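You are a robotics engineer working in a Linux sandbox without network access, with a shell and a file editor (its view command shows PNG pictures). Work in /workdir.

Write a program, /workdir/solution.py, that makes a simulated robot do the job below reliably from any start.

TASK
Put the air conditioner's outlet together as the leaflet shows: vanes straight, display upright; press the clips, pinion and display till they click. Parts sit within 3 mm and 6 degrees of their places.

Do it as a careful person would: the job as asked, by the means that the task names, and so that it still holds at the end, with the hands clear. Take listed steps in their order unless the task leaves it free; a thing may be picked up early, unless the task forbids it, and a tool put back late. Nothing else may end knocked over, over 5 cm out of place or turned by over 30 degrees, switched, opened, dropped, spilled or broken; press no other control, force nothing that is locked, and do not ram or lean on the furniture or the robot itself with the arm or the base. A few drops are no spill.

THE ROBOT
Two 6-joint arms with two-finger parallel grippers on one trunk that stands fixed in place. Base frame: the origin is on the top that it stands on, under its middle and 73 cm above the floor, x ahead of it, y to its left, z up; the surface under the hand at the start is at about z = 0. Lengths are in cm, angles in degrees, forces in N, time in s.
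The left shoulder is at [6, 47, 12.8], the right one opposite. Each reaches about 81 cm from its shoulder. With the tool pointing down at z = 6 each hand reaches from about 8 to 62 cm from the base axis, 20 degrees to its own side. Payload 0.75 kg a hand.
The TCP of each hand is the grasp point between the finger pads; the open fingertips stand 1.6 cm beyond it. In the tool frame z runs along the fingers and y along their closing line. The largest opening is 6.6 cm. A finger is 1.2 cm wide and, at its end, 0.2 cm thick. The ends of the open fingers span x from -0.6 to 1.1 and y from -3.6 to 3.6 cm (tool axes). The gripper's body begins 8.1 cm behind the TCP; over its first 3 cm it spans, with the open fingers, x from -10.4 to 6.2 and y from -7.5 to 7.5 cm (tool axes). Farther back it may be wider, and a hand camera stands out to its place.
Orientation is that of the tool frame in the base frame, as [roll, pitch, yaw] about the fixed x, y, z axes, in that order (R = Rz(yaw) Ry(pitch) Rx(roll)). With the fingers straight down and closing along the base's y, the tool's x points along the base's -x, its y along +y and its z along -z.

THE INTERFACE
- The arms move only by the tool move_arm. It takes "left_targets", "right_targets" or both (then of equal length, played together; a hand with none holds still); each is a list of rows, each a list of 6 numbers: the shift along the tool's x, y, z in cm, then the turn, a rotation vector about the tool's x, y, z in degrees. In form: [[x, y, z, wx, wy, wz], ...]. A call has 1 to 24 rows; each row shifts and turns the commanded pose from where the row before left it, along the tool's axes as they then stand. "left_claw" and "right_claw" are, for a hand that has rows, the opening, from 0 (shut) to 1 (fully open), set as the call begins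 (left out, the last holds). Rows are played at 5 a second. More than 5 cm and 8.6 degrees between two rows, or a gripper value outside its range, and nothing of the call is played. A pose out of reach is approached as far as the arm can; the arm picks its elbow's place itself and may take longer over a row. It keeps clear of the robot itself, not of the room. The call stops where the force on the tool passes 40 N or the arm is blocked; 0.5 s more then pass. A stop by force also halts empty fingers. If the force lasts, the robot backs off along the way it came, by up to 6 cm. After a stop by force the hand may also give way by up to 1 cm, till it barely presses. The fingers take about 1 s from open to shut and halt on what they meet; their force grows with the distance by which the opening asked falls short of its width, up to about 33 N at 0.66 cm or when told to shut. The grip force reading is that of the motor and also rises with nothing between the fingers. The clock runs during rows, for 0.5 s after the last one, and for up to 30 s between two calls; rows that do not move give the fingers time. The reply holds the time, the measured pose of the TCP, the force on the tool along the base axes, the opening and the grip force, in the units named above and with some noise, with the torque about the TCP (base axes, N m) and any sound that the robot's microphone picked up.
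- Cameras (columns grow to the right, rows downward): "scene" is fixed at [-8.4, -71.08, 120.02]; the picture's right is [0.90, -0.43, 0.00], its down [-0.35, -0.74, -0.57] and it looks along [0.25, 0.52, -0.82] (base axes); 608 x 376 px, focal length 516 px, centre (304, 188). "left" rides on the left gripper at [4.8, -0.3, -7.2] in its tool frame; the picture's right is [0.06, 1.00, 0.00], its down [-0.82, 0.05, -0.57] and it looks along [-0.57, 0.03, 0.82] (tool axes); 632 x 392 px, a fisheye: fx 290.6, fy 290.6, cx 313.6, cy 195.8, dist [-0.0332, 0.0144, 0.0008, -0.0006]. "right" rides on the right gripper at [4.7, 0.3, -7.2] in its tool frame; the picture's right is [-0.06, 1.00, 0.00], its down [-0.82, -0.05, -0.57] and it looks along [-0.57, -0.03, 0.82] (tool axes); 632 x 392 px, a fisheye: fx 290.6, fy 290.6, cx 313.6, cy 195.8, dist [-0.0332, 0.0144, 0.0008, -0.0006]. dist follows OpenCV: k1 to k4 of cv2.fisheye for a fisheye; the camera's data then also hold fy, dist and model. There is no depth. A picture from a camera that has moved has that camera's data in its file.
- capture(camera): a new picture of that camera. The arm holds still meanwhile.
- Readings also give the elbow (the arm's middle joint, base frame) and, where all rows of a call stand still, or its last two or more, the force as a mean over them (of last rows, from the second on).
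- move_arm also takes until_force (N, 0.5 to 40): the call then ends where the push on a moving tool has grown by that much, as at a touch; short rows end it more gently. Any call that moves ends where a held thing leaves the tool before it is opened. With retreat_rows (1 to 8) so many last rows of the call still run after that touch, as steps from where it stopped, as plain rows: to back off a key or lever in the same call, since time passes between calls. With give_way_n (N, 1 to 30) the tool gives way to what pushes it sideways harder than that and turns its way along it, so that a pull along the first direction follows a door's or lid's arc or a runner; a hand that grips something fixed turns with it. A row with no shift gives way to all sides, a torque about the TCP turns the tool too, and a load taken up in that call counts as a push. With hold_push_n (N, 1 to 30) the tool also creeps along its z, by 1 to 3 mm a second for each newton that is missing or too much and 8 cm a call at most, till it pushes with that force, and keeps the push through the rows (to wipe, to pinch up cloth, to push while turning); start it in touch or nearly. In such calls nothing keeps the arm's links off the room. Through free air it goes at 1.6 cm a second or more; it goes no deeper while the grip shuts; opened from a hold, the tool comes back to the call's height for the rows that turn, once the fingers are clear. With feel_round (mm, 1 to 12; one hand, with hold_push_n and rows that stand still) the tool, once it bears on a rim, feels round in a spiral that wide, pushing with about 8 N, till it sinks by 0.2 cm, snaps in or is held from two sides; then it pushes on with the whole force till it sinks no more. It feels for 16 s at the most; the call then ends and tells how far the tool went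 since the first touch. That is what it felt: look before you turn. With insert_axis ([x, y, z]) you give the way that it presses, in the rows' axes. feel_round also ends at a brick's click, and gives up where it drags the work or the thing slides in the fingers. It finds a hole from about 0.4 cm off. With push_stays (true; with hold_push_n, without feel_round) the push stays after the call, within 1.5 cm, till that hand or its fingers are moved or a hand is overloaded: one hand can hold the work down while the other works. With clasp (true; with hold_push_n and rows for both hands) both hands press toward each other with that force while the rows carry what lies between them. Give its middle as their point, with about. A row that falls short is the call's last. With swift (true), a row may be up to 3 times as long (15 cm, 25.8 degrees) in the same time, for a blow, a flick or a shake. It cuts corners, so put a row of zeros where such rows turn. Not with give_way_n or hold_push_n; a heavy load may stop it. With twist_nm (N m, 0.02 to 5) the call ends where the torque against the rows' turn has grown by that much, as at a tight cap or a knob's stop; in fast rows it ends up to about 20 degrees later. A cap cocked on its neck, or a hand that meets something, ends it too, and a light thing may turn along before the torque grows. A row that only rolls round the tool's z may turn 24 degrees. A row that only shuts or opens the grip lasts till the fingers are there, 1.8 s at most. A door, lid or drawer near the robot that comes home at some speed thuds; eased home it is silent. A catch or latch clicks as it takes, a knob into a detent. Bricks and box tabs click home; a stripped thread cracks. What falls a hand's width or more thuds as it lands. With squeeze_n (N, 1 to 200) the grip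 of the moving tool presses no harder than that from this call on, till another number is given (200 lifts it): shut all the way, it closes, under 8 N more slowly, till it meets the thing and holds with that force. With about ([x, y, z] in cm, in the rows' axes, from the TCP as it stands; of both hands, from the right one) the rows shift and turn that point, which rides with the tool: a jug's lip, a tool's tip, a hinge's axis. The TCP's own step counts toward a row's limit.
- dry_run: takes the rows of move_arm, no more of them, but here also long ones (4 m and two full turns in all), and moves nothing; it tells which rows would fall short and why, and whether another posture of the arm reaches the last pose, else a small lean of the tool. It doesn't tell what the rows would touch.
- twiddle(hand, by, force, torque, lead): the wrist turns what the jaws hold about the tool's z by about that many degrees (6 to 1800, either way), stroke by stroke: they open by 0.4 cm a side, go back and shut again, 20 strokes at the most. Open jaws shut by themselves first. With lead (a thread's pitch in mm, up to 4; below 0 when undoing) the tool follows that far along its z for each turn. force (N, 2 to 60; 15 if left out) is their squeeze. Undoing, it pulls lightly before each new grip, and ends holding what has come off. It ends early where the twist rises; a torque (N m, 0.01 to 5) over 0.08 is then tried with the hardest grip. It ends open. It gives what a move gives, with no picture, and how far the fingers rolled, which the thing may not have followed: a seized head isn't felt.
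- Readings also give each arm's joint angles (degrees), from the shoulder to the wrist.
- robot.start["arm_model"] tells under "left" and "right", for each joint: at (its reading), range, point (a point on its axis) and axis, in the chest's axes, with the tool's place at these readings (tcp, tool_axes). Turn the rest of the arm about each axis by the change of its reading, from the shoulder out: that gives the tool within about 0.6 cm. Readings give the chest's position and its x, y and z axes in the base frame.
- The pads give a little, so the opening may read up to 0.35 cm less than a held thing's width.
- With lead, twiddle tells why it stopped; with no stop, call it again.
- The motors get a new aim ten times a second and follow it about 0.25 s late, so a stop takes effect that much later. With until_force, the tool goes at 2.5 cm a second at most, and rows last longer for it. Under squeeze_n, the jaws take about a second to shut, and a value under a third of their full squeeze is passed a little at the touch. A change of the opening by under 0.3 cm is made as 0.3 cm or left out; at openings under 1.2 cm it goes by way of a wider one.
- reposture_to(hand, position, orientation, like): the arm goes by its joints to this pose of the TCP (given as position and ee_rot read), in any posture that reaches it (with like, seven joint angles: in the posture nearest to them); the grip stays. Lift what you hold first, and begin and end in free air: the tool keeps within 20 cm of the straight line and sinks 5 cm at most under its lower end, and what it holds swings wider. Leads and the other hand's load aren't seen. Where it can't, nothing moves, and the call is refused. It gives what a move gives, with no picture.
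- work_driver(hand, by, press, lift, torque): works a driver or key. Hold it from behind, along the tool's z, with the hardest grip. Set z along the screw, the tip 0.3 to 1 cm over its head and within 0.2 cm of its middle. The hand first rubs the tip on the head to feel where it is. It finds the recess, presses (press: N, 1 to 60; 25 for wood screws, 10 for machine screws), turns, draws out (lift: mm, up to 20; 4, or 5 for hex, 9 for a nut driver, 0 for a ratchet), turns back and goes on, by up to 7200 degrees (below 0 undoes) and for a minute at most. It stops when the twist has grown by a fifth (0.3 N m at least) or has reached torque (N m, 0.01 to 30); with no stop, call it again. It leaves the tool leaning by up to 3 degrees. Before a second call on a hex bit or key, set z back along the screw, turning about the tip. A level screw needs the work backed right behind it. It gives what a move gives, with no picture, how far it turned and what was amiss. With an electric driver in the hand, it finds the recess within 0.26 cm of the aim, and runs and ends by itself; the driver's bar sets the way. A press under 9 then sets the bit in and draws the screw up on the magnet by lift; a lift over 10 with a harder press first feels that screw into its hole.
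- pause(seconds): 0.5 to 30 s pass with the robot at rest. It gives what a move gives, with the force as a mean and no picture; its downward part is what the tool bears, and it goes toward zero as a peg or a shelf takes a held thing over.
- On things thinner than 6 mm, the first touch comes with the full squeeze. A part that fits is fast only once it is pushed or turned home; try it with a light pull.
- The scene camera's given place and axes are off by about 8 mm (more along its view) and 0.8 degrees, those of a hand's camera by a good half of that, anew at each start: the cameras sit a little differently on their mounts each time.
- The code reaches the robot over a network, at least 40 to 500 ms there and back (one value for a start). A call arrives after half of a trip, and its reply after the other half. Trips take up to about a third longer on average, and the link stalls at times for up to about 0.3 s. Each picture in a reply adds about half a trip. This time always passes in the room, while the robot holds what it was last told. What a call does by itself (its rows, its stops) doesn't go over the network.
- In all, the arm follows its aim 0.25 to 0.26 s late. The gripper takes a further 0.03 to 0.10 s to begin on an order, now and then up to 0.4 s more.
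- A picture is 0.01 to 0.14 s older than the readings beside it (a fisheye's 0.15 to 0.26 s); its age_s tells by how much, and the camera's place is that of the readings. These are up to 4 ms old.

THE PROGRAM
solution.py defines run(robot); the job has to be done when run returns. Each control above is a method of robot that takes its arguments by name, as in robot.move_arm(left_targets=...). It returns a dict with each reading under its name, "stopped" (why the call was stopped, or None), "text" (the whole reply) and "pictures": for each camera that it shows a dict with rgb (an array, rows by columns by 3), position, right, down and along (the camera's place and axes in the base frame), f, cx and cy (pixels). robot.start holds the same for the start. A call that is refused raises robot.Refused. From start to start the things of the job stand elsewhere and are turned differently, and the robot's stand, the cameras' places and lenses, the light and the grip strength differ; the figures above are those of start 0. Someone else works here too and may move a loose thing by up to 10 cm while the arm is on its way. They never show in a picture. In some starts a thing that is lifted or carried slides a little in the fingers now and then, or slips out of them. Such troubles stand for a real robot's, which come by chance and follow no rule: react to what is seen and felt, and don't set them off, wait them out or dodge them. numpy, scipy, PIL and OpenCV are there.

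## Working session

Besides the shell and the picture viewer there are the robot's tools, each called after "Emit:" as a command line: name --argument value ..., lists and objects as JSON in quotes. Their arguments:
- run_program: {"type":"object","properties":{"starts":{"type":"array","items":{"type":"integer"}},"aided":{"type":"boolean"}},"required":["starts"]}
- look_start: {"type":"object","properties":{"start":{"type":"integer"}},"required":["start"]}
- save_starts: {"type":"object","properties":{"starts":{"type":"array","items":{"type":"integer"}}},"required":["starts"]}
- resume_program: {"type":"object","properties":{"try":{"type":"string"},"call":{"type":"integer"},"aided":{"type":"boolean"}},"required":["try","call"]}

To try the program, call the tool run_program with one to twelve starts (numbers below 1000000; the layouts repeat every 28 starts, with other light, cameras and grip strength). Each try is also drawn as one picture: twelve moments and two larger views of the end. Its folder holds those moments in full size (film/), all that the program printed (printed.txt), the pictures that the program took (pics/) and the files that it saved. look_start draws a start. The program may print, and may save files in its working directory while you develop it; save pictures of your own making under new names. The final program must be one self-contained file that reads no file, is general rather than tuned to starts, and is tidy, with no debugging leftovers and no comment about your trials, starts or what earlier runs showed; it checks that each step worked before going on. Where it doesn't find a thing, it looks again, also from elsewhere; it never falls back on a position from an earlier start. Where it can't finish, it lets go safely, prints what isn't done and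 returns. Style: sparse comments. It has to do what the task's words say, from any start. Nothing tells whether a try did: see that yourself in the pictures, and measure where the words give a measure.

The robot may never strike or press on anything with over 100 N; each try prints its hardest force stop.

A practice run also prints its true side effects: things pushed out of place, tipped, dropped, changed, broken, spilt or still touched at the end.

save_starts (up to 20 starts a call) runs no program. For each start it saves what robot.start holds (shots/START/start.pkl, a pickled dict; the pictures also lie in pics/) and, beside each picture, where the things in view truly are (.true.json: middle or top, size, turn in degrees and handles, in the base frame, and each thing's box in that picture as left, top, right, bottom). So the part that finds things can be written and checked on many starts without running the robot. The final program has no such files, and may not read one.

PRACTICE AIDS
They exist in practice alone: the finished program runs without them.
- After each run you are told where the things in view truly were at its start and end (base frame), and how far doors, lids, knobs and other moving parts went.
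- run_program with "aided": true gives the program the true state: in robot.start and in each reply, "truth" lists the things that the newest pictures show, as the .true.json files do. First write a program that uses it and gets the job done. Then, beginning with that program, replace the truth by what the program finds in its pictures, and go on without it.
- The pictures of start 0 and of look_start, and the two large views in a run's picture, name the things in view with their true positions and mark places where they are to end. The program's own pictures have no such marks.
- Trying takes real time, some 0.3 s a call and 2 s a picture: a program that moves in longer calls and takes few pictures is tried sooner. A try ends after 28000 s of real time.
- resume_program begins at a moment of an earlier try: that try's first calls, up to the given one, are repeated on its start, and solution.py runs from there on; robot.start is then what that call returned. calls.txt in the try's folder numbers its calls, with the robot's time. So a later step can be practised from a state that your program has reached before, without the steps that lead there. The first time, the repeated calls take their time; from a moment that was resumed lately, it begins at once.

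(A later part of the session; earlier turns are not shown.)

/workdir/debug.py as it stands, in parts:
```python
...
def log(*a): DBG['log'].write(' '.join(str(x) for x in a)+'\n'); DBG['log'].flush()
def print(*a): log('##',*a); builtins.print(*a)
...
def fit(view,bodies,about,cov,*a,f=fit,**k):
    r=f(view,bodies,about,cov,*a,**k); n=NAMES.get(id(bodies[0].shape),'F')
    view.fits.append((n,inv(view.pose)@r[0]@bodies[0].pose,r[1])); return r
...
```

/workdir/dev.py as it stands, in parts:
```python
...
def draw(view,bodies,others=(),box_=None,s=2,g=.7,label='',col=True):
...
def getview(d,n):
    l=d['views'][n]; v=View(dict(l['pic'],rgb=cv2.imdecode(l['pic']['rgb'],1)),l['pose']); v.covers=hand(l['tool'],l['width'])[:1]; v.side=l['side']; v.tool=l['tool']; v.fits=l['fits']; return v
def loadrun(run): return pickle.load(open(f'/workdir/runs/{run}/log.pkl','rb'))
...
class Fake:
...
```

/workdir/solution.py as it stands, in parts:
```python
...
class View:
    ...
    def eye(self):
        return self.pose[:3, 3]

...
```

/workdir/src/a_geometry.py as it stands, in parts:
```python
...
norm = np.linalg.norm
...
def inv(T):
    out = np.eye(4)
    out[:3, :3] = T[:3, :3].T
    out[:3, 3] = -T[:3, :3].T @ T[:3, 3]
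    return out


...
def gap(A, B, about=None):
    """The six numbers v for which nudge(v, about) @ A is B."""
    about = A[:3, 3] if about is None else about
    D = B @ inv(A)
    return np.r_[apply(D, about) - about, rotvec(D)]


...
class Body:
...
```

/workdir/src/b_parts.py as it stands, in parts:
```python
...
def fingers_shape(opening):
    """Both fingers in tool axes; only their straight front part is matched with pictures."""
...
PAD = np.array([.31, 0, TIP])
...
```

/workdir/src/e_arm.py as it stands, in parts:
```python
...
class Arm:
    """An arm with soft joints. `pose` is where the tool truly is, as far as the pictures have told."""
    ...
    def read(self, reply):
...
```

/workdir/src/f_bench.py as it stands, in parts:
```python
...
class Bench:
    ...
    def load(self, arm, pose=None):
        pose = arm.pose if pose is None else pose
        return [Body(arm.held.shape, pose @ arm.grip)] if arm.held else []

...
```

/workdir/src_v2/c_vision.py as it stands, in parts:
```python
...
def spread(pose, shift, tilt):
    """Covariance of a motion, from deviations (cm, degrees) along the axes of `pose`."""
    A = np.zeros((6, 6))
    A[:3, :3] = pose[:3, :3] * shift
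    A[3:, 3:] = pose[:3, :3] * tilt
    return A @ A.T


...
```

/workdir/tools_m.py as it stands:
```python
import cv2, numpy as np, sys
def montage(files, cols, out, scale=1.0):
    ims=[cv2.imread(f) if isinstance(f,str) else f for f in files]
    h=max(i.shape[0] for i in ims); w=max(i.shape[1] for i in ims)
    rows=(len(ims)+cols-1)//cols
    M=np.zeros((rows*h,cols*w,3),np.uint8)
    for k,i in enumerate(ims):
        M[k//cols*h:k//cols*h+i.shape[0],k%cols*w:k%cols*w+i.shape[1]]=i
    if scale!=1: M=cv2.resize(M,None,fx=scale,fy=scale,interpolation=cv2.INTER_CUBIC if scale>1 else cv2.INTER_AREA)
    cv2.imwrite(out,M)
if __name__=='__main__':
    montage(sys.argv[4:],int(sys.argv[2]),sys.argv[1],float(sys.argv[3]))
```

Emit:
run_program --starts '[28,29,35,38]'

```text
start 28: the program ran to its end; ended at 3252 s after 2025 calls; force stops 1, the hardest at 40 N; side effects: none; picture: runs/023_start28/film.png
truly, at the start (base frame, cm): air vane middle [22.9, 42.9, 3.5], turned -76.0 degrees; air vane middle [23.9, 38.8, 3.5], turned -76.0 degrees; air vane middle [24.9, 34.7, 3.5], turned -76.0 degrees; air vane middle [26.0, 30.6, 3.5], turned -76.0 degrees; air vane middle [31.4, 45.0, 3.5], turned -76.0 degrees; air vane middle [32.4, 40.9, 3.5], turned -76.0 degrees; air vane middle [33.5, 36.9, 3.5], turned -76.0 degrees; air vane middle [34.5, 32.8, 3.5], turned -76.0 degrees; link bar middle [14.5, -24.4, 1.2], turned -15.0 degrees; link bar middle [38.8, -30.8, 1.2], turned -8.0 degrees; louvre flap middle [41.8, 5.3, 1.6], turned -98.0 degrees; swing motor middle [8.5, -12.9, 1.5], turned 8.0 degrees; bearing clip middle [38.3, -26.1, 0.6], turned -58.0 degrees; bearing clip middle [13.1, 4.2, 0.6], turned 68.0 degrees;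 drive pinion middle [55.0, -31.3, 0.9], turned -172.0 degrees; display module middle [32.3, -41.0, 1.1], turned 98.0 degrees
truly, at the end (base frame, cm): air vane middle [29.8, -3.1, 3.5], turned -93.0 degrees; air vane middle [29.8, -10.0, 3.5], turned -89.0 degrees; air vane middle [29.8, 8.5, 3.5], turned -90.0 degrees; air vane middle [29.8, 15.4, 3.5], turned -93.0 degrees; air vane middle [29.8, 0.4, 3.5], turned -93.0 degrees; air vane middle [29.8, -6.5, 3.5], turned -91.0 degrees; air vane middle [29.8, 4.9, 3.5], turned -91.0 degrees; air vane middle [29.8, 11.9, 3.5], turned -91.0 degrees; link bar middle [14.2, -6.4, 1.2], turned 90.0 degrees; link bar middle [38.8, -30.8, 1.2], turned -8.0 degrees; louvre flap middle [41.8, 5.3, 1.6], turned -98.0 degrees; swing motor middle [8.5, -12.9, 1.5], turned 8.0 degrees; bearing clip middle [38.3, -26.1, 0.6], turned -58.0 degrees; bearing clip middle [13.1, 4.2, 0.6], turned 68.0 degrees; drive pinion middle [55.0, -31.3, 0.9], turned -172.0 degrees; display module middle [32.3, -41.0, 1.1], turned 98.0 degrees
the fingers missed the vane
the fingers missed the vane
the fingers missed the vane
the vane has slid in the fingers
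the fingers missed the vane
the fingers missed the vane
the fingers missed the vane
the fingers missed the vane
the vane has slid in the fingers
the fingers missed the vane
the fingers missed the vane
the fingers missed the vane
the fingers missed the vane
the fingers missed the vane
the fingers missed the vane
the fingers missed the vane
the vane would not go in
the fingers missed the vane
the fingers missed the vane
the fingers missed the vane
the fingers missed the link bar
the fingers missed the link bar
the fingers missed the link bar
the fingers missed the link bar
the fingers could not get round the link bar
the fingers missed the link bar
the fingers could not get round the link bar
the fingers missed the link bar
the fingers could not get round the link bar
the fingers missed the link bar
the fingers could not get round the link bar
Stopped: the left link bar could not be put in
Not done: left link bar, right link bar, flap, left clip, right clip, motor, pinion, display
MB 217 cpu 153 calls 1837 pics 167 clock 3251

start 29: the program ran to its end; ended at 2419 s after 1454 calls; force stops 0; side effects: none; picture: runs/023_start29/film.png
truly, at the start (base frame, cm): air vane middle [25.8, 39.6, 3.5], turned -99.0 degrees; air vane middle [25.2, 35.4, 3.5], turned -99.0 degrees; air vane middle [24.5, 31.3, 3.5], turned -99.0 degrees; air vane middle [23.9, 27.1, 3.5], turned -99.0 degrees; air vane middle [34.5, 38.2, 3.5], turned -99.0 degrees; air vane middle [33.9, 34.1, 3.5], turned -99.0 degrees; air vane middle [33.2, 29.9, 3.5], turned -99.0 degrees; air vane middle [32.6, 25.8, 3.5], turned -99.0 degrees; link bar middle [8.7, -19.8, 1.2], turned 136.0 degrees; link bar middle [21.1, -26.0, 1.9], turned 55.0 degrees; louvre flap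 middle [33.9, -2.4, 1.6], turned -87.0 degrees; swing motor middle [-1.8, -19.0, 1.5], turned 76.0 degrees; bearing clip middle [40.9, -28.4, 0.6], turned 175.0 degrees; bearing clip middle [29.7, -34.2, 0.6], turned -49.0 degrees; drive pinion middle [55.1, -19.6, 0.9], turned 117.0 degrees; display module middle [32.4, -25.2, 1.1], turned -128.0 degrees
truly, at the end (base frame, cm): air vane middle [24.8, 0.5, 3.5], turned -90.0 degrees; air vane middle [24.8, -6.5, 3.5], turned -90.0 degrees; air vane middle [24.8, 8.5, 3.5], turned -89.0 degrees; air vane middle [24.8, 15.5, 3.5], turned -90.0 degrees; air vane middle [24.8, -3.0, 3.5], turned -90.0 degrees; air vane middle [24.8, -10.0, 3.5], turned -90.0 degrees; air vane middle [24.8, 5.0, 3.5], turned -90.0 degrees; air vane middle [24.8, 12.0, 3.5], turned -91.0 degrees; link bar middle [26.6, -4.8, 5.2], turned 90.0 degrees; link bar middle [26.5, 10.2, 5.2], turned 90.0 degrees; louvre flap middle [17.6, 2.8, 3.2], turned -90.0 degrees; swing motor middle [24.4, -15.3, 2.3], turned -90.0 degrees; bearing clip middle [19.0, 17.8, 3.6], turned -90.0 degrees; bearing clip middle [19.0, -12.4, 3.6], turned 90.0 degrees; drive pinion middle [24.8, -15.3, 3.7], turned -64.0 degrees; display module middle [24.0, 20.8, 1.9], turned -90.0 degrees
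the pinion has slid in the fingers
The outlet is put together.
MB 225 cpu 108 calls 1289 pics 163 clock 2419

start 35: the program ran to its end; ended at 1936 s after 1612 calls; force stops 0; side effects: none; picture: runs/023_start35/film.png
truly, at the start (base frame, cm): air vane middle [19.6, 38.2, 3.5], turned -70.0 degrees; air vane middle [21.0, 34.3, 3.5], turned -70.0 degrees; air vane middle [22.4, 30.3, 3.5], turned -70.0 degrees; air vane middle [23.9, 26.4, 3.5], turned -70.0 degrees; air vane middle [27.8, 41.2, 3.5], turned -70.0 degrees; air vane middle [29.3, 37.3, 3.5], turned -70.0 degrees; air vane middle [30.7, 33.3, 3.5], turned -70.0 degrees; air vane middle [32.1, 29.4, 3.5], turned -70.0 degrees; link bar middle [51.4, -29.1, 1.2], turned -166.0 degrees; link bar middle [26.5, 5.3, 2.0], turned -84.0 degrees; louvre flap middle [40.4, 3.5, 1.6], turned -89.0 degrees; swing motor middle [57.3, -37.5, 1.5], turned 149.0 degrees; bearing clip middle [18.6, -45.9, 0.6], turned 72.0 degrees; bearing clip middle [39.7, -22.7, 0.6], turned 79.0 degrees; drive pinion middle [10.0, -34.2, 0.9], turned 65.0 degrees; display module middle [40.3, -37.9, 1.1], turned 9.0 degrees
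truly, at the end (base frame, cm): air vane middle [29.8, -8.0, 3.5], turned -91.0 degrees; air vane middle [29.8, -15.0, 3.5], turned -90.0 degrees; air vane middle [29.8, 3.5, 3.5], turned -89.0 degrees; air vane middle [29.8, 10.5, 3.5], turned -89.0 degrees; air vane middle [29.8, -4.5, 3.5], turned -90.0 degrees; air vane middle [29.8, -11.5, 3.5], turned -90.0 degrees; air vane middle [29.8, 0.0, 3.5], turned -89.0 degrees; link bar middle [31.6, -9.8, 5.2], turned -90.0 degrees; link bar middle [31.7, 5.2, 5.2], turned -90.0 degrees; louvre flap middle [22.7, -2.2, 3.2], turned -90.0 degrees; swing motor middle [57.3, -37.5, 1.5], turned 149.0 degrees; bearing clip middle [18.6, -45.9, 0.6], turned 72.0 degrees; bearing clip middle [24.0, 12.8, 3.6], turned -90.0 degrees; drive pinion middle [10.0, -34.2, 0.9], turned 65.0 degrees; display module middle [40.3, -37.9, 1.1], turned 9.0 degrees; link bar rest middle [25.5, -35.8, 0.6], turned -90.0 degrees
the left arm would meet the robot
the left arm would meet the robot
the left arm would meet the robot
the right arm has no free way
the right arm has no free way
the right arm has no free way
the right arm has no free way
the right arm has no free way
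the right arm has no free way
the right arm has no free way
the right arm has no free way
the right arm has no free way
the right arm has no free way
the right arm has no free way
the right arm has no free way
the right arm has no free way
the right arm has no free way
Stopped: the right clip could not be put in
Not done: right clip, motor, pinion, display
MB 220 cpu 238 calls 1179 pics 147 clock 1768

start 38: the program ran to its end; ended at 2494 s after 1863 calls; force stops 0; side effects: none; picture: runs/023_start38/film.png
truly, at the start (base frame, cm): air vane middle [14.5, 33.7, 3.5], turned -117.0 degrees; air vane middle [12.6, 29.9, 3.5], turned -117.0 degrees; air vane middle [10.7, 26.2, 3.5], turned -117.0 degrees; air vane middle [8.9, 22.4, 3.5], turned -117.0 degrees; air vane middle [22.4, 29.7, 3.5], turned -117.0 degrees; air vane middle [20.5, 26.0, 3.5], turned -117.0 degrees; air vane middle [18.6, 22.2, 3.5], turned -117.0 degrees; air vane middle [16.7, 18.5, 3.5], turned -117.0 degrees; link bar middle [24.0, -27.9, 0.6], turned 61.0 degrees; link bar middle [19.7, -43.1, 1.2], turned 134.0 degrees; louvre flap middle [40.5, 6.6, 1.6], turned -89.0 degrees; swing motor middle [34.5, -54.1, 1.5], turned 138.0 degrees; bearing clip middle [20.7, -33.6, 0.6], turned -32.0 degrees; bearing clip middle [12.0, -29.1, 0.6], turned 158.0 degrees; drive pinion middle [15.5, -6.8, 0.9], turned -11.0 degrees; display module middle [45.3, -27.7, 1.1], turned -49.0 degrees
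truly, at the end (base frame, cm): air vane middle [29.8, -4.5, 3.5], turned -90.0 degrees; air vane middle [29.8, -8.0, 3.5], turned -90.0 degrees; air vane middle [29.8, -15.0, 3.5], turned -90.0 degrees; air vane middle [29.8, 0.0, 3.5], turned -90.0 degrees; air vane middle [29.8, -11.5, 3.5], turned -90.0 degrees; air vane middle [29.8, 3.5, 3.5], turned -90.0 degrees; air vane middle [29.8, 7.0, 3.5], turned -90.0 degrees; air vane middle [29.8, 10.5, 3.5], turned -90.0 degrees; link bar middle [31.6, 5.2, 5.2], turned 90.0 degrees; link bar middle [31.6, -9.7, 5.2], turned 90.0 degrees; louvre flap middle [22.6, -2.3, 3.2], turned -90.0 degrees; swing motor middle [29.3, -20.3, 2.3], turned -89.0 degrees; bearing clip middle [24.0, -17.4, 3.6], turned 90.0 degrees; bearing clip middle [24.0, 12.8, 3.6], turned -90.0 degrees; drive pinion middle [29.7, -20.3, 3.7], turned -30.0 degrees; display module middle [29.0, 15.8, 1.9], turned -90.0 degrees
the left arm would meet the robot
the left arm would meet the robot
the right arm has no free way
the right arm has no free way
the right arm has no free way
the right arm has no free way
The outlet is put together.
MB 215 cpu 137 calls 1597 pics 182 clock 2494
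```

```bash
cd /workdir; grep -v "  cmd\|steer\|> rise" runs/023_start28/log.txt | sed -n 1,150p | cut -c1-170
```

```text
     fingers 6.60 -> 6.60 f 0 moved [0.  0.1 0. ]
     fingers 4.00 -> 4.01 f 0 moved [-0.1  0.1  0. ]
     fingers 2.00 -> 1.99 f 0 moved [ 0. -0. -0.]
     fingers 0.60 -> 0.60 f 0 moved [-0. -0.  0.]
     fingers 6.60 -> 6.60 f 0 moved [ 0.1  0.  -0. ]
[6 l c24 H 0.78 d[2.49 0.35 1.96]]
[7 l c27 H 0.75 d[1.71 4.6  0.07]]
[8 l c30 H 0.76 d[ 3.13 -1.92  0.69]]
[9 l c33 H 0.73 d[-1.88  5.38 -5.43]]
[10 l c36 H 0.77 d[ 0.57  1.21 -0.72]]
[11 l c39 H 0.70 d[-2.26  0.83 -1.2 ]]
[12 l c42 H 0.70 d[ 1.54 -0.3   1.7 ]]
[13 l c45 H 0.74 d[-0.35  0.72 -0.33]]
     fingers 6.60 -> 6.60 f 0 moved [-1.7 -1.1 -0.1]
     fingers 4.00 -> 4.01 f 0 moved [0.  0.1 0. ]
     fingers 2.00 -> 1.99 f 0 moved [-0.1 -0.  -0.1]
     fingers 0.60 -> 0.60 f 0 moved [-0.2  0.3 -0. ]
     fingers 6.60 -> 6.60 f 0 moved [ 0.1 -0.3  0.1]
[20 r c67 H 0.83 d[-0.64 -0.53 -0.04]]
[21 r c70 H 0.87 d[-0.22 -0.69 -0.17]]
[22 r c73 H 0.83 d[-0.31 -0.14 -0.07]]
[23 r c76 H 0.84 d[-0.95  0.67  0.48]]
[24 r c79 H 0.87 d[-0.23 -0.08 -0.21]]
[25 r c82 H 0.87 d[-1.14 -0.05 -0.38]]
[26 r c85 H 0.80 d[-0.09  0.   -0.32]]
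[27 r c88 H 0.73 d[-0.25 -0.15 -0.19]]
[28 r c91]
[29 r c94]
[30 r c97]
[31 r c100 H 0.89 d[-0.24  0.58  0.48]]
[32 r c103]
[33 r c106 H 0.85 d[-0.15 -0.51 -0.13]]
[34 l c110 H 0.87 d[-0.31  0.26 -0.44]]
[35 r c114 H 0.75 d[-0.38  0.18 -0.69]]
[36 l c118 H 0.80 d[0.21 0.52 0.27]]
[37 r c122]
[38 l c126 H 0.73 d[ 1.34 -1.84  0.49]]
[39 r c130 H 0.79 d[-0.42 -0.03 -0.23]]
[40 l c134 H 0.78 d[ 0.   -0.75  1.19]]
[41 l c137 H 0.76 d[-0.27 -0.11 -0.04]]
[42 r c141 H 0.80 d[-0.09  0.16  0.36]]
[43 r c145]
[44 r c148]
[45 l c152]
[46 r c156 H 0.86 d[0.33 0.19 0.21]]
[47 r c159]
[48 r c164 H 0.74 d[ 0.16 -0.59 -0.55]]
[49 r c167 H 0.83 d[0.11 0.33 0.29]]
[50 r c171]
[51 l c176]
[52 r c181 H 0.82 d[-0.14  0.1  -0.08]]
[53 l c185 H 0.79 d[-0.09 -0.32  0.24]]
[54 r c189 H 0.93 d[0.13 0.13 0.24]]
[55 l c193 H 0.79 d[-0.07 -0.1   0.02]]
[56 r c197 H 0.82 d[0.02 0.21 0.19]]
[57 l c201]
[58 l c204 H 0.74 d[-0.18 -0.15 -0.06]]
   > inspect
[59 r c208 H 0.84 d[0.93 0.4  0.31]]
     check BAR 0.90 sup 0.94 shown 1.00 [-0.05 -0.03  0.05  3.35 -0.08  0.01] [ 38.   -31.04   1.19]
PLAN vane 1 t458 c208 left from [25.5 30.4  3.5] lean (0, 0) w 0.24 -> [28.1 15.3  0.8] lean (0, 0) slop 0 up 0 SEAT
[60 l c212 H 0.84 d[ 0.49 -0.6   0.01]]
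     check VANE 0.73 sup 0.85 shown 1.00 [ 0.01  0.   -0.02 -0.04 -0.05 -0.08] [25.63 30.47  3.41]
     fingers 2.04 -> 2.06 f 0 moved [-0.5 -0.1 -0.4]
     fingers 0.00 -> 0.24 f 30 moved [ 0.  -1.4  2.8]
[61 l c238 H 0.83 d[ 0.29 -0.16  0.6 ]]
     grip 0.43 of 0.44 0.48 0.49 [-0.02  0.1  -0.03 -3.93 -0.87  1.38] w 0.14
   > insert
[62 l c241 H 0.71 d[ 0.    0.58 -0.27]]
     grip 0.59 of 0.30 0.59 [ 0.15  0.11  0.17  1.23 -3.28 -2.71] w 0.14
[63 l c248 H 0.70 d[-0.07  0.17 -0.26]]
     grip 0.52 of 0.52 [-0.   -0.   -0.01  0.07 -0.38  0.02] w 0.14
   > let_go
     fingers 1.24 -> 1.25 f 0 moved [ 0.2  0.6 -0.1]
     fingers 6.60 -> 6.60 f 0 moved [ 1.2 -0.1  2.1]
[64 l c269 H 0.74 d[ 0.16 -0.17  0.34]]
     check VANE 0.59 sup 0.68 shown 1.00 [-0.02 -0.   -0.02 -0.11 -0.21 -2.73] [29.3  15.26  3.64]
ERROR vane 1 [-0.04 -0.06  0.1  -0.14 -0.38 -2.67]
PLAN vane 2 t555 c269 left from [34.2 32.5  3.5] lean (0, 0) w 0.24 -> [28.1 11.8  0.8] lean (0, 0) slop 0 up 0 SEAT
[65 l c272 H 0.83 d[-0.18 -0.04 -0.03]]
     check VANE 0.68 sup 0.79 shown 1.00 [ 0.01  0.01 -0.02 -0.19 -0.09 -0.4 ] [34.18 32.91  3.51]
     fingers 2.04 -> 2.04 f 0 moved [-0.3  0.3 -1.5]
     fingers 0.00 -> 0.22 f 31 moved [ 0.1 -0.7  2.4]
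[66 l c300 H 0.83 d[ 0.01 -0.13  0.44]]
     grip 0.54 of 0.54 0.57 [-0.04  0.19  0.02 -2.64  0.23 -1.78] w 0.14
   > insert
[67 l c303 H 0.77 d[-0.09  0.26 -0.47]]
     grip 0.65 of 0.44 0.66 [ 0.06  0.09  0.05  1.44 -1.57  1.64] w 0.14
[68 l c309 H 0.74 d[-0.05  0.24 -0.23]]
     grip 0.71 of 0.70 [-0.    0.   -0.    0.   -0.08  0.06] w 0.14
   > let_go
     fingers 1.24 -> 1.25 f 0 moved [ 0.2  0.3 -0. ]
     fingers 6.60 -> 6.60 f 0 moved [ 0.8 -0.5  1.5]
[69 l c331 H 0.77 d[ 0.22 -0.09  0.49]]
     check VANE 0.50 sup 0.59 shown 1.00 [-0.01  0.01 -0.01 -0.26 -0.1  -1.16] [29.32 11.78  3.54]
     check VANE 0.27 sup 0.35 shown 0.74 [-0.06 -0.18 -0.    0.11 -0.03  3.9 ] [30.15 14.4   1.39]
     check VANE 0.21 sup 0.26 shown 0.65 [ 0.23 -0.15  0.01 -0.02 -0.09  7.38] [30.36 14.23  1.41]
     check VANE 0.21 sup 0.28 shown 0.62 [ 0.09  0.13  0.    0.07 -0.06 -0.54] [34.43  5.32  2.74]
     check VANE 0.23 sup 0.24 shown 0.88 [ 0.11  0.22 -0.   -0.1   0.04 -0.46] [44.82  0.48  2.74]
ERROR vane 2 [ 0.02 -0.04  0.   -0.26 -0.14 -0.96]
PLAN vane 3 t653 c331 left from [24.6 35.   3.5] lean (0, 0) w 0.24 -> [28.1  8.3  0.8] lean (0, 0) slop 0 up 0 SEAT
[70 l c334 H 0.86 d[-0.17 -0.09 -0.1 ]]
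     check VANE 0.72 sup 0.85 shown 1.00 [ 0.02  0.   -0.02 -0.1  -0.03 -0.13] [24.67 35.12  3.4 ]
     fingers 2.04 -> 2.04 f 0 moved [ 0.3  0.5 -1.1]
     fingers 0.00 -> 0.72 f 32 moved [-0.1 -0.2  0.3]
     fingers 1.32 -> 1.30 f 0 moved [-0.4  0.6 -1.2]
## the fingers missed the vane
PLAN vane 3 t691 c352 left from [24.7 35.1  3.4] lean (0, 0) w 0.24 -> [28.1  8.3  0.8] lean (0, 0) slop 0 up 0 SEAT
     fingers 6.60 -> 6.55 f 0 moved [ 0.3 -0.1  0.6]
[71 l c356 H 0.85 d[ 0.25 -0.17  0.21]]
     check VANE 0.66 sup 0.78 shown 1.00 [-0.02  0.01 -0.   -0.14  0.05 -0.99] [24.58 35.45  3.38]
     fingers 2.04 -> 2.04 f 0 moved [ 0.  -0.8  0.5]
     fingers 0.00 -> 0.58 f 30 moved [-0.1 -0.2  0.3]
     fingers 1.24 -> 1.27 f 0 moved [-0.4  0.4 -1.4]
## the fingers missed the vane
PLAN vane 3 t726 c373 left from [24.6 35.5  3.4] lean (0, 1) w 0.24 -> [28.1  8.3  0.8] lean (0, 0) slop 0 up 0 SEAT
     fingers 6.60 -> 6.60 f 0 moved [ 0.5 -0.1  0.5]
[72 l c378 H 0.70 d[ 2.03  1.84 -0.09]]
     check VANE 0.78 sup 0.89 shown 1.00 [-0.01  0.01  0.02  0.19  0.06  0.24] [24.29 35.61  3.26]
     fingers 2.04 -> 1.99 f 0 moved [-0.1 -0.8  0.5]
     fingers 0.00 -> 0.84 f 30 moved [0.2 0.2 0.4]
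     fingers 1.44 -> 1.44 f 0 moved [-0.3  0.  -0.4]
## the fingers missed the vane
PLAN vane 3 t768 c395 left from [24.3 35.6  3.3] lean (-19, 0) w 0.24 -> [28.1  8.3  0.8] lean (-20, 0) slop 0 up 0 SEAT
     fingers 6.60 -> 6.60 f 0 moved [-0.3  0.2 -0.8]
[73 l c400 H 0.77 d[0.51 0.08 0.08]]
     check VANE 0.75 sup 0.86 shown 1.00 [-0.01 -0.04 -0.01 -0.03  0.01 -0.45] [24.5  35.59  3.42]
     fingers 2.04 -> 2.02 f 0 moved [-0.3  0.3 -0.5]
     fingers 0.00 -> 0.14 f 31 moved [ 1.3 -0.2  2.5]
[74 l c426 H 0.84 d[0.23 0.08 0.31]]
     grip 0.19 of 0.19 0.51 0.26 [ 0.02  0.06  0.    1.14  0.26 -2.02] w 0.14
## the vane has slid in the fingers
   > take_stock
[75 l c429 H 0.69 d[ 0.16  0.57 -0.48]]
     grip 0.64 of 0.32 0.64 [ 0.06  0.25  0.03 -0.82 -0.96  2.93] w 0.14
PLAN vane 3 t830 c429 left from [14.8 30.7  5.6] lean (0, 0) w 0.24 -> [28.1  8.3  0.8] lean (-20, 0) slop 0 up 0 SEAT
   > insert
[76 l c432 H 0.77 d[ 1.33  0.49 -0.15]]
     grip 0.60 of 0.57 [-0.    0.    0.   -0.04 -0.19 -0.03] w 0.14
[77 l c436 H 0.76 d[-0.07  0.28 -0.2 ]]
     grip 0.65 of 0.57 [-0.    0.   -0.01 -0.03  0.03 -0.  ] w 0.14
   > let_go
     fingers 1.24 -> 1.25 f 0 moved [ 0.4  0.8 -0.4]
     fingers 6.60 -> 6.60 f 0 moved [ 1.2 -0.7  3.6]
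[78 l c458 H 0.77 d[ 0.1  -0.09  0.53]]
     check VANE 0.55 sup 0.67 shown 1.00 [ 0.02  0.07 -0.02 -0.14 -0.32  0.21] [29.22  8.38  3.6 ]
ERROR vane 3 [-0.06  0.06  0.06 -0.11 -0.04  0.34]
PLAN vane 4 t878 c458 left from [33.1 37.5  3.5] lean (1, 0) w 0.24 -> [28.1  4.8  0.8] lean (0, 0) slop 0 up 0 SEAT
[79 l c461 H 0.75 d[-0.36  0.22 -0.28]]
     check VANE 0.67 sup 0.78 shown 1.00 [ 0.01  0.01 -0.01 -0.2   0.07 -0.37] [32.93 37.89  3.47]
```

View /workdir/runs/023_start28/film.png

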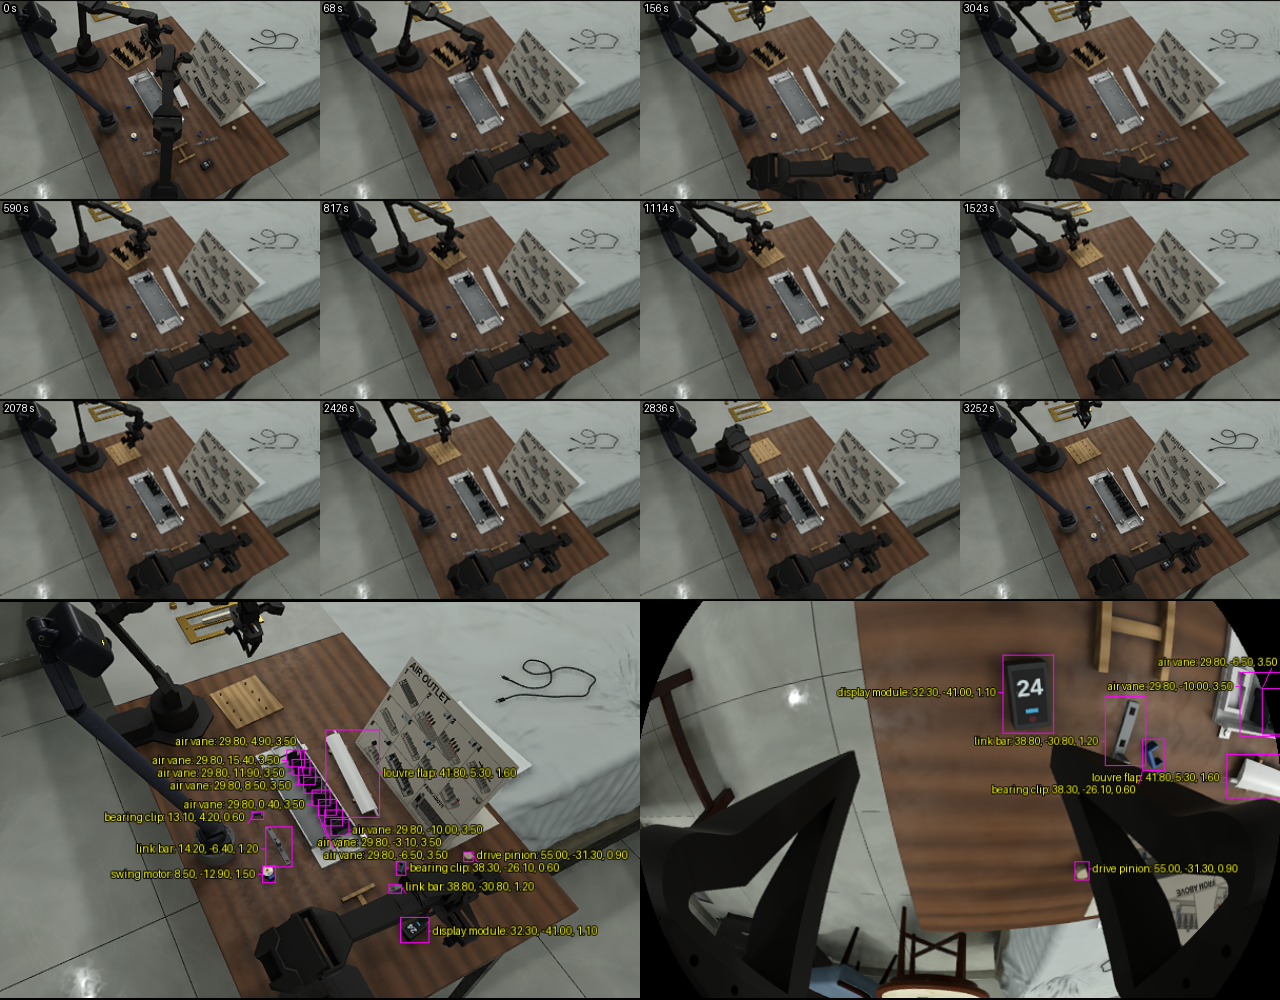

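```bash
cd /workdir; export OMP_NUM_THREADS=1 OPENBLAS_NUM_THREADS=1; cat > tmp/t.py <<'E'
exec(open('/workdir/dev.py').read())
for run in ['023_start28','023_start29','023_start35','023_start38']:
    d=loadrun(run)
    for side in ('left','right'):
        ls=[l for l in d['views'] if l['side']==side][:5]
        print(run,side,[ '%.2f'%l['fits'][0][2] for l in ls], [gap(inv(ls[0]['tool'])@ls[0]['pose'],inv(l['tool'])@l['pose']) for l in ls[-1:]])
d=loadrun('023_start28'); ims=[]
for n in (0,1,2,3,61,72):
    v=getview(d,n)
    ims.append(draw(v,v.covers,(),(116,100,516,392),s=1.6,g=.5,label=n))
montage(ims,2,'tmp/m.png')
E
python3 tmp/t.py
```

```text
023_start28 left ['0.85', '0.43', '0.22', '0.22', '0.84'] [array([ 0.01,  0.03, -0.  ,  0.09, -0.03,  0.12])]
023_start28 right ['0.99', '0.99', '1.00', '1.00', '0.98'] [array([ 0.  , -0.03, -0.  , -0.14,  0.01, -0.08])]
023_start29 left ['0.98', '0.97', '0.97', '0.99', '0.98'] [array([ 0.  , -0.  , -0.01,  0.01,  0.01, -0.02])]
023_start29 right ['1.00', '1.00', '1.00', '1.00', '1.00'] [array([ 0.01, -0.03, -0.03, -0.16,  0.05, -0.08])]
023_start35 left ['0.99', '1.00', '0.97', '0.98', '0.98'] [array([-0.01, -0.04,  0.  , -0.16,  0.03, -0.12])]
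023_start35 right ['0.96', '0.96', '0.97', '1.00', '0.96'] [array([ 0.01,  0.01,  0.01,  0.04, -0.11,  0.07])]
023_start38 left ['0.96', '0.95', '0.92', '0.96', '0.96'] [array([-0.02, -0.01, -0.  , -0.05,  0.17, -0.04])]
023_start38 right ['1.00', '0.98', '0.99', '1.00', '1.00'] [array([-0.01, -0.  ,  0.01, -0.02,  0.03,  0.01])]
```

View /workdir/tmp/m.png

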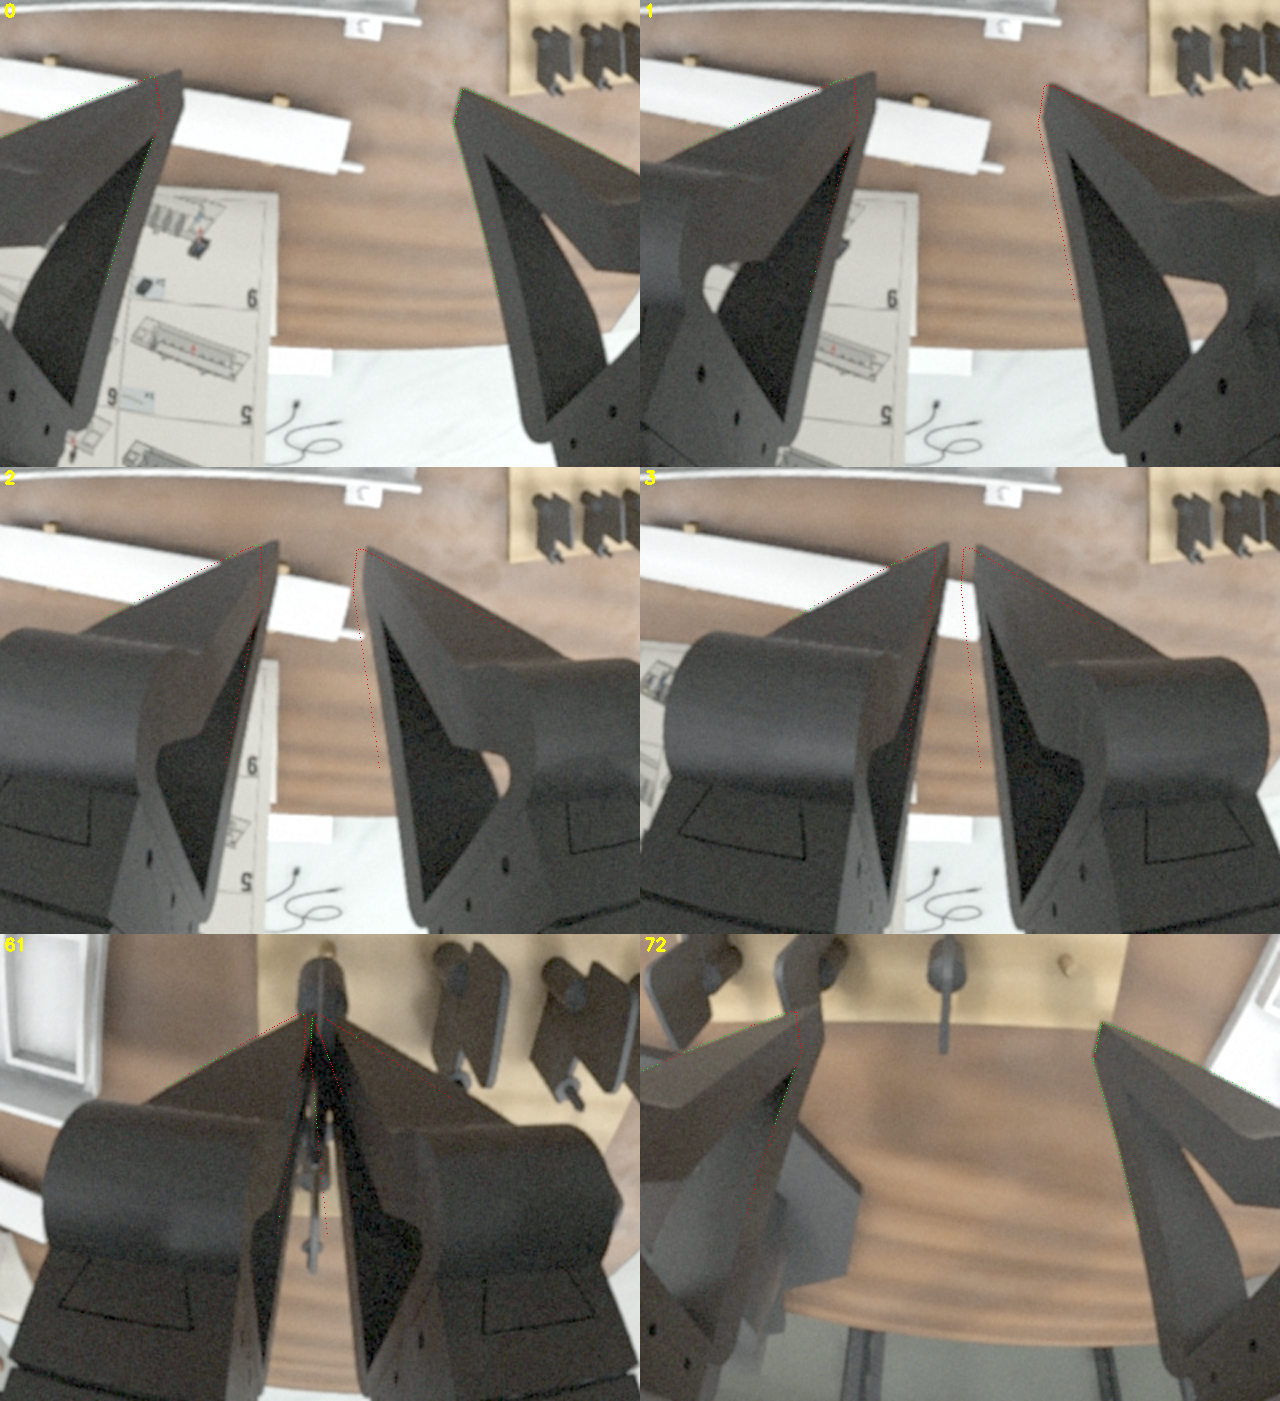

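```bash
cd /workdir; export OMP_NUM_THREADS=1 OPENBLAS_NUM_THREADS=1; cat > tmp/t.py <<'E'
exec(open('/workdir/dev.py').read())
def chain(views,pose,mount):
    cov,supports=spread(np.eye(4),.4,.4),[]
    for k,(view,fingers) in enumerate(views):
        view.pose=pose@mount
        D,support,left=fit(view,[Body(fingers,pose)],view.eye,cov,tries=4*(k==0))
        mount,cov=inv(pose)@inv(D)@view.pose,left+spread(np.eye(4),.01,.02); supports.append(support)
    return np.mean(supports),mount
for run in sorted(os.listdir('runs')):
    if run<'021' or not os.path.exists(f'runs/{run}/log.pkl'): continue
    d=loadrun(run)
    for side in ('left','right'):
        ns=[l['n'] for l in d['views'] if l['side']==side][:5]
        pose=d['views'][ns[0]]['tool']
        views=[(getview(d,n),fingers_shape(round(d['views'][n]['width'],2))) for n in ns[1:]]
        l=d['views'][ns[0]]; m0=views[0][0].pose
        cam=json.load(open(sorted(glob.glob(f'runs/{run}/pics/*{side}.json'))[0])) if 0 else None
        nominal=Arm(Fake(int(run.split('start')[1])),side).mount
        t=time.time(); r=[chain(views[i:]+views[:i],pose,nominal) for i in range(4)]
        b=max(r,key=lambda x:x[0])
        print(run,side,np.array([x[0] for x in r]),gap(nominal,b[1]),'%.1fs'%(time.time()-t), np.array([norm(gap(b[1],x[1],PAD)[:3]) for x in r]))
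E
python3 tmp/t.py; grep -v "  cmd\|steer\|fingers [0-9]\|> rise" runs/023_start35/log.txt | grep -n "PLAN\|##\|not allowed\|REPLY" | cut -c1-150 | tail -75
```

```text
021_start0 left [0.92 0.95 0.94 0.93] [ 0.18 -0.22 -0.41  0.19  0.12  0.14] 0.4s [0.01 0.   0.01 0.01]
021_start0 right [0. 0. 0. 0.] [-0. -0. -0.  0.  0.  0.] 0.0s [0. 0. 0. 0.]
021_start21 left [0.95 0.26 0.96 0.96] [ 0.1  -0.15 -0.07 -0.29 -0.16  0.28] 0.4s [0.   0.6  0.   0.01]
021_start21 right [1.   0.99 0.99 1.  ] [-0.34 -0.1  -0.25 -0.1  -0.19  0.02] 0.4s [0. 0. 0. 0.]
021_start9 left [1. 1. 1. 1.] [ 0.13 -0.3  -0.64 -0.15  0.12  0.08] 0.5s [0.01 0.01 0.01 0.  ]
021_start9 right [1. 1. 1. 1.] [-0.04  0.18 -0.12  0.04 -0.1  -0.1 ] 0.4s [0. 0. 0. 0.]
022_start28 left [0.99 0.99 0.53 0.99] [ 0.59 -0.09 -0.94 -0.09  0.   -0.23] 0.4s [0.01 0.   1.79 0.02]
022_start28 right [0. 0. 0. 0.] [ 0. -0.  0. -0. -0.  0.] 0.0s [0. 0. 0. 0.]
022_start35 left [0.96 0.97 0.96 0.97] [ 0.68 -0.36  0.14 -0.08  0.03  0.09] 0.3s [0.01 0.   0.02 0.02]
022_start35 right [0.97 0.98 0.96 0.98] [ 0.04  0.38  0.05 -0.11 -0.32  0.41] 0.4s [0.   0.01 0.01 0.  ]
022_start38 left [0.96 0.95 0.96 0.96] [ 0.18  0.15  0.21 -0.13  0.08 -0.11] 0.3s [0.07 0.01 0.   0.08]
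022_start38 right [1.   0.99 1.   0.99] [-0.15 -0.18 -0.11  0.11 -0.07  0.22] 0.3s [0.   0.   0.   0.01]
022_start39 left [0.98 0.98 0.98 0.99] [-0.49  0.2  -0.13 -0.32  0.17 -0.06] 0.4s [0.   0.01 0.01 0.  ]
022_start39 right [0.93 0.96 0.71 0.95] [ 0.21  0.    0.6  -0.34  0.14  0.19] 0.4s [0.01 0.   0.02 0.02]
022_start55 left [0.99 0.99 0.99 0.99] [ 0.38  0.4  -0.57 -0.35  0.22 -0.05] 0.4s [0.01 0.   0.01 0.01]
022_start55 right [0.96 0.98 0.98 0.96] [-0.81  0.34  0.75 -0.23  0.22  0.14] 0.4s [0.01 0.   0.   0.01]
023_start28 left [0.99 0.99 0.53 0.99] [ 0.59 -0.09 -0.94 -0.09 -0.   -0.23] 0.4s [0.   0.   1.79 0.02]
023_start28 right [0.14 0.5  0.25 0.14] [-0.19  0.17  0.27 -0.05  0.05 -0.05] 0.1s [0.35 0.   0.14 0.35]
023_start29 left [0.96 0.97 0.4  0.95] [-0.34 -0.36  1.02  0.12 -0.04 -0.3 ] 0.4s [0.01 0.   1.28 0.03]
023_start29 right [0. 0. 0. 0.] [0. 0. 0. 0. 0. 0.] 0.0s [0. 0. 0. 0.]
023_start35 left [0.97 0.97 0.96 0.96] [ 0.68 -0.36  0.14 -0.07  0.03  0.08] 0.4s [0.01 0.   0.02 0.02]
023_start35 right [0.96 0.97 0.96 0.98] [ 0.04  0.38  0.04 -0.11 -0.33  0.41] 0.4s [0.   0.01 0.01 0.  ]
023_start38 left [0.96 0.95 0.96 0.95] [ 0.21  0.15  0.27 -0.2   0.11  0.07] 0.4s [0.   0.08 0.07 0.01]
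023_start38 right [0.99 0.98 0.99 0.99] [-0.15 -0.18 -0.11  0.11 -0.06  0.21] 0.4s [0.   0.01 0.01 0.01]
601:     not allowed right [ 18.7 -44.9   3.7]
602:     not allowed right [ 18.7 -44.9   3.7]
603:     not allowed right [ 18.7 -44.9   3.7]
604:     not allowed right [ 18.7 -44.9   3.7]
605:     not allowed right [ 18.7 -44.9   3.7]
606:## the right arm has no free way
607:PLAN right clip t1768 c1179 right from [ 18.4 -46.    0.6] lean (30, 0) w 2.70 -> [13.  10.   0.5] lean (25, 0) slop 5 up 90 
608:     not allowed right [ 18.5 -45.4   6.5]
609:     not allowed right [ 18.5 -45.4   6.5]
610:     not allowed right [ 18.5 -45.4   6.5]
611:     not allowed right [ 18.5 -45.4   6.5]
612:     not allowed right [ 18.5 -45.4   6.5]
613:     not allowed right [ 18.5 -45.4   6.5]
614:     not allowed right [ 18.5 -45.4   6.5]
615:     not allowed right [ 18.5 -45.4   6.5]
616:     not allowed right [ 18.5 -45.4   6.5]
617:     not allowed right [ 18.5 -45.4   6.5]
618:     not allowed right [ 18.5 -45.4   6.5]
619:     not allowed right [ 18.5 -45.4   6.5]
620:     not allowed right [ 18.5 -45.4   6.5]
621:     not allowed right [ 18.5 -45.4   6.5]
622:     not allowed right [ 18.5 -45.4   6.5]
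623:     not allowed right [ 18.5 -45.4   6.5]
624:     not allowed right [ 18.5 -45.4   6.5]
625:     not allowed right [ 18.5 -45.4   6.5]
626:     not allowed right [ 18.5 -45.4   6.5]
627:     not allowed right [ 18.5 -45.4   6.5]
628:## the right arm has no free way
629:PLAN right clip t1768 c1179 right from [ 18.4 -46.    0.6] lean (50, 0) w 2.70 -> [ 36.1 -29.    0. ] lean (-35, 0) slop 5 up 0 
630:     not allowed right [ 18.7 -44.7   3.9]
631:     not allowed right [ 18.7 -44.7   3.9]
632:     not allowed right [ 18.7 -44.7   3.9]
633:     not allowed right [ 18.7 -44.7   3.9]
634:     not allowed right [ 18.7 -44.7   3.9]
635:     not allowed right [ 18.7 -44.7   3.9]
636:     not allowed right [ 18.7 -44.7   3.9]
637:     not allowed right [ 18.7 -44.7   3.9]
638:     not allowed right [ 18.7 -44.7   3.9]
639:     not allowed right [ 18.7 -44.7   3.9]
640:     not allowed right [ 18.7 -44.7   3.9]
641:     not allowed right [ 18.7 -44.7   3.9]
642:     not allowed right [ 18.7 -44.7   3.9]
643:     not allowed right [ 18.7 -44.7   3.9]
644:     not allowed right [ 18.7 -44.7   3.9]
645:     not allowed right [ 18.7 -44.7   3.9]
646:     not allowed right [ 18.7 -44.7   3.9]
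647:     not allowed right [ 18.7 -44.7   3.9]
648:     not allowed right [ 18.7 -44.7   3.9]
649:     not allowed right [ 18.7 -44.7   3.9]
650:## the right arm has no free way
651:PLAN right clip t1768 c1179 right from [ 18.4 -46.    0.6] lean (-30, 0) w 2.70 -> [ 36.2 -29.    0. ] lean (50, 0) slop 10 up 0 
652:     not allowed right [ 18.7 -44.9   3.7]
653:     not allowed right [ 18.7 -44.9   3.7]
654:     not allowed right [ 18.7 -44.9   3.7]
655:     not allowed right [ 18.7 -44.9   3.7]
656:     not allowed right [ 18.7 -44.9   3.7]
657:     not allowed right [ 18.7 -44.9   3.7]
658:     not allowed right [ 18.7 -44.9   3.7]
659:     not allowed right [ 18.7 -44.9   3.7]
660:     not allowed right [ 18.7 -44.9   3.7]
661:     not allowed right [ 18.7 -44.9   3.7]
662:     not allowed right [ 18.7 -44.9   3.7]
663:     not allowed right [ 18.7 -44.9   3.7]
664:     not allowed right [ 18.7 -44.9   3.7]
665:     not allowed right [ 18.7 -44.9   3.7]
666:     not allowed right [ 18.7 -44.9   3.7]
667:     not allowed right [ 18.7 -44.9   3.7]
668:     not allowed right [ 18.7 -44.9   3.7]
669:     not allowed right [ 18.7 -44.9   3.7]
670:     not allowed right [ 18.7 -44.9   3.7]
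671:     not allowed right [ 18.7 -44.9   3.7]
672:## the right arm has no free way
673:## Stopped: the right clip could not be put in
674:## Not done: right clip, motor, pinion, display
675:## MB 220 cpu 238 calls 1179 pics 147 clock 1768
```

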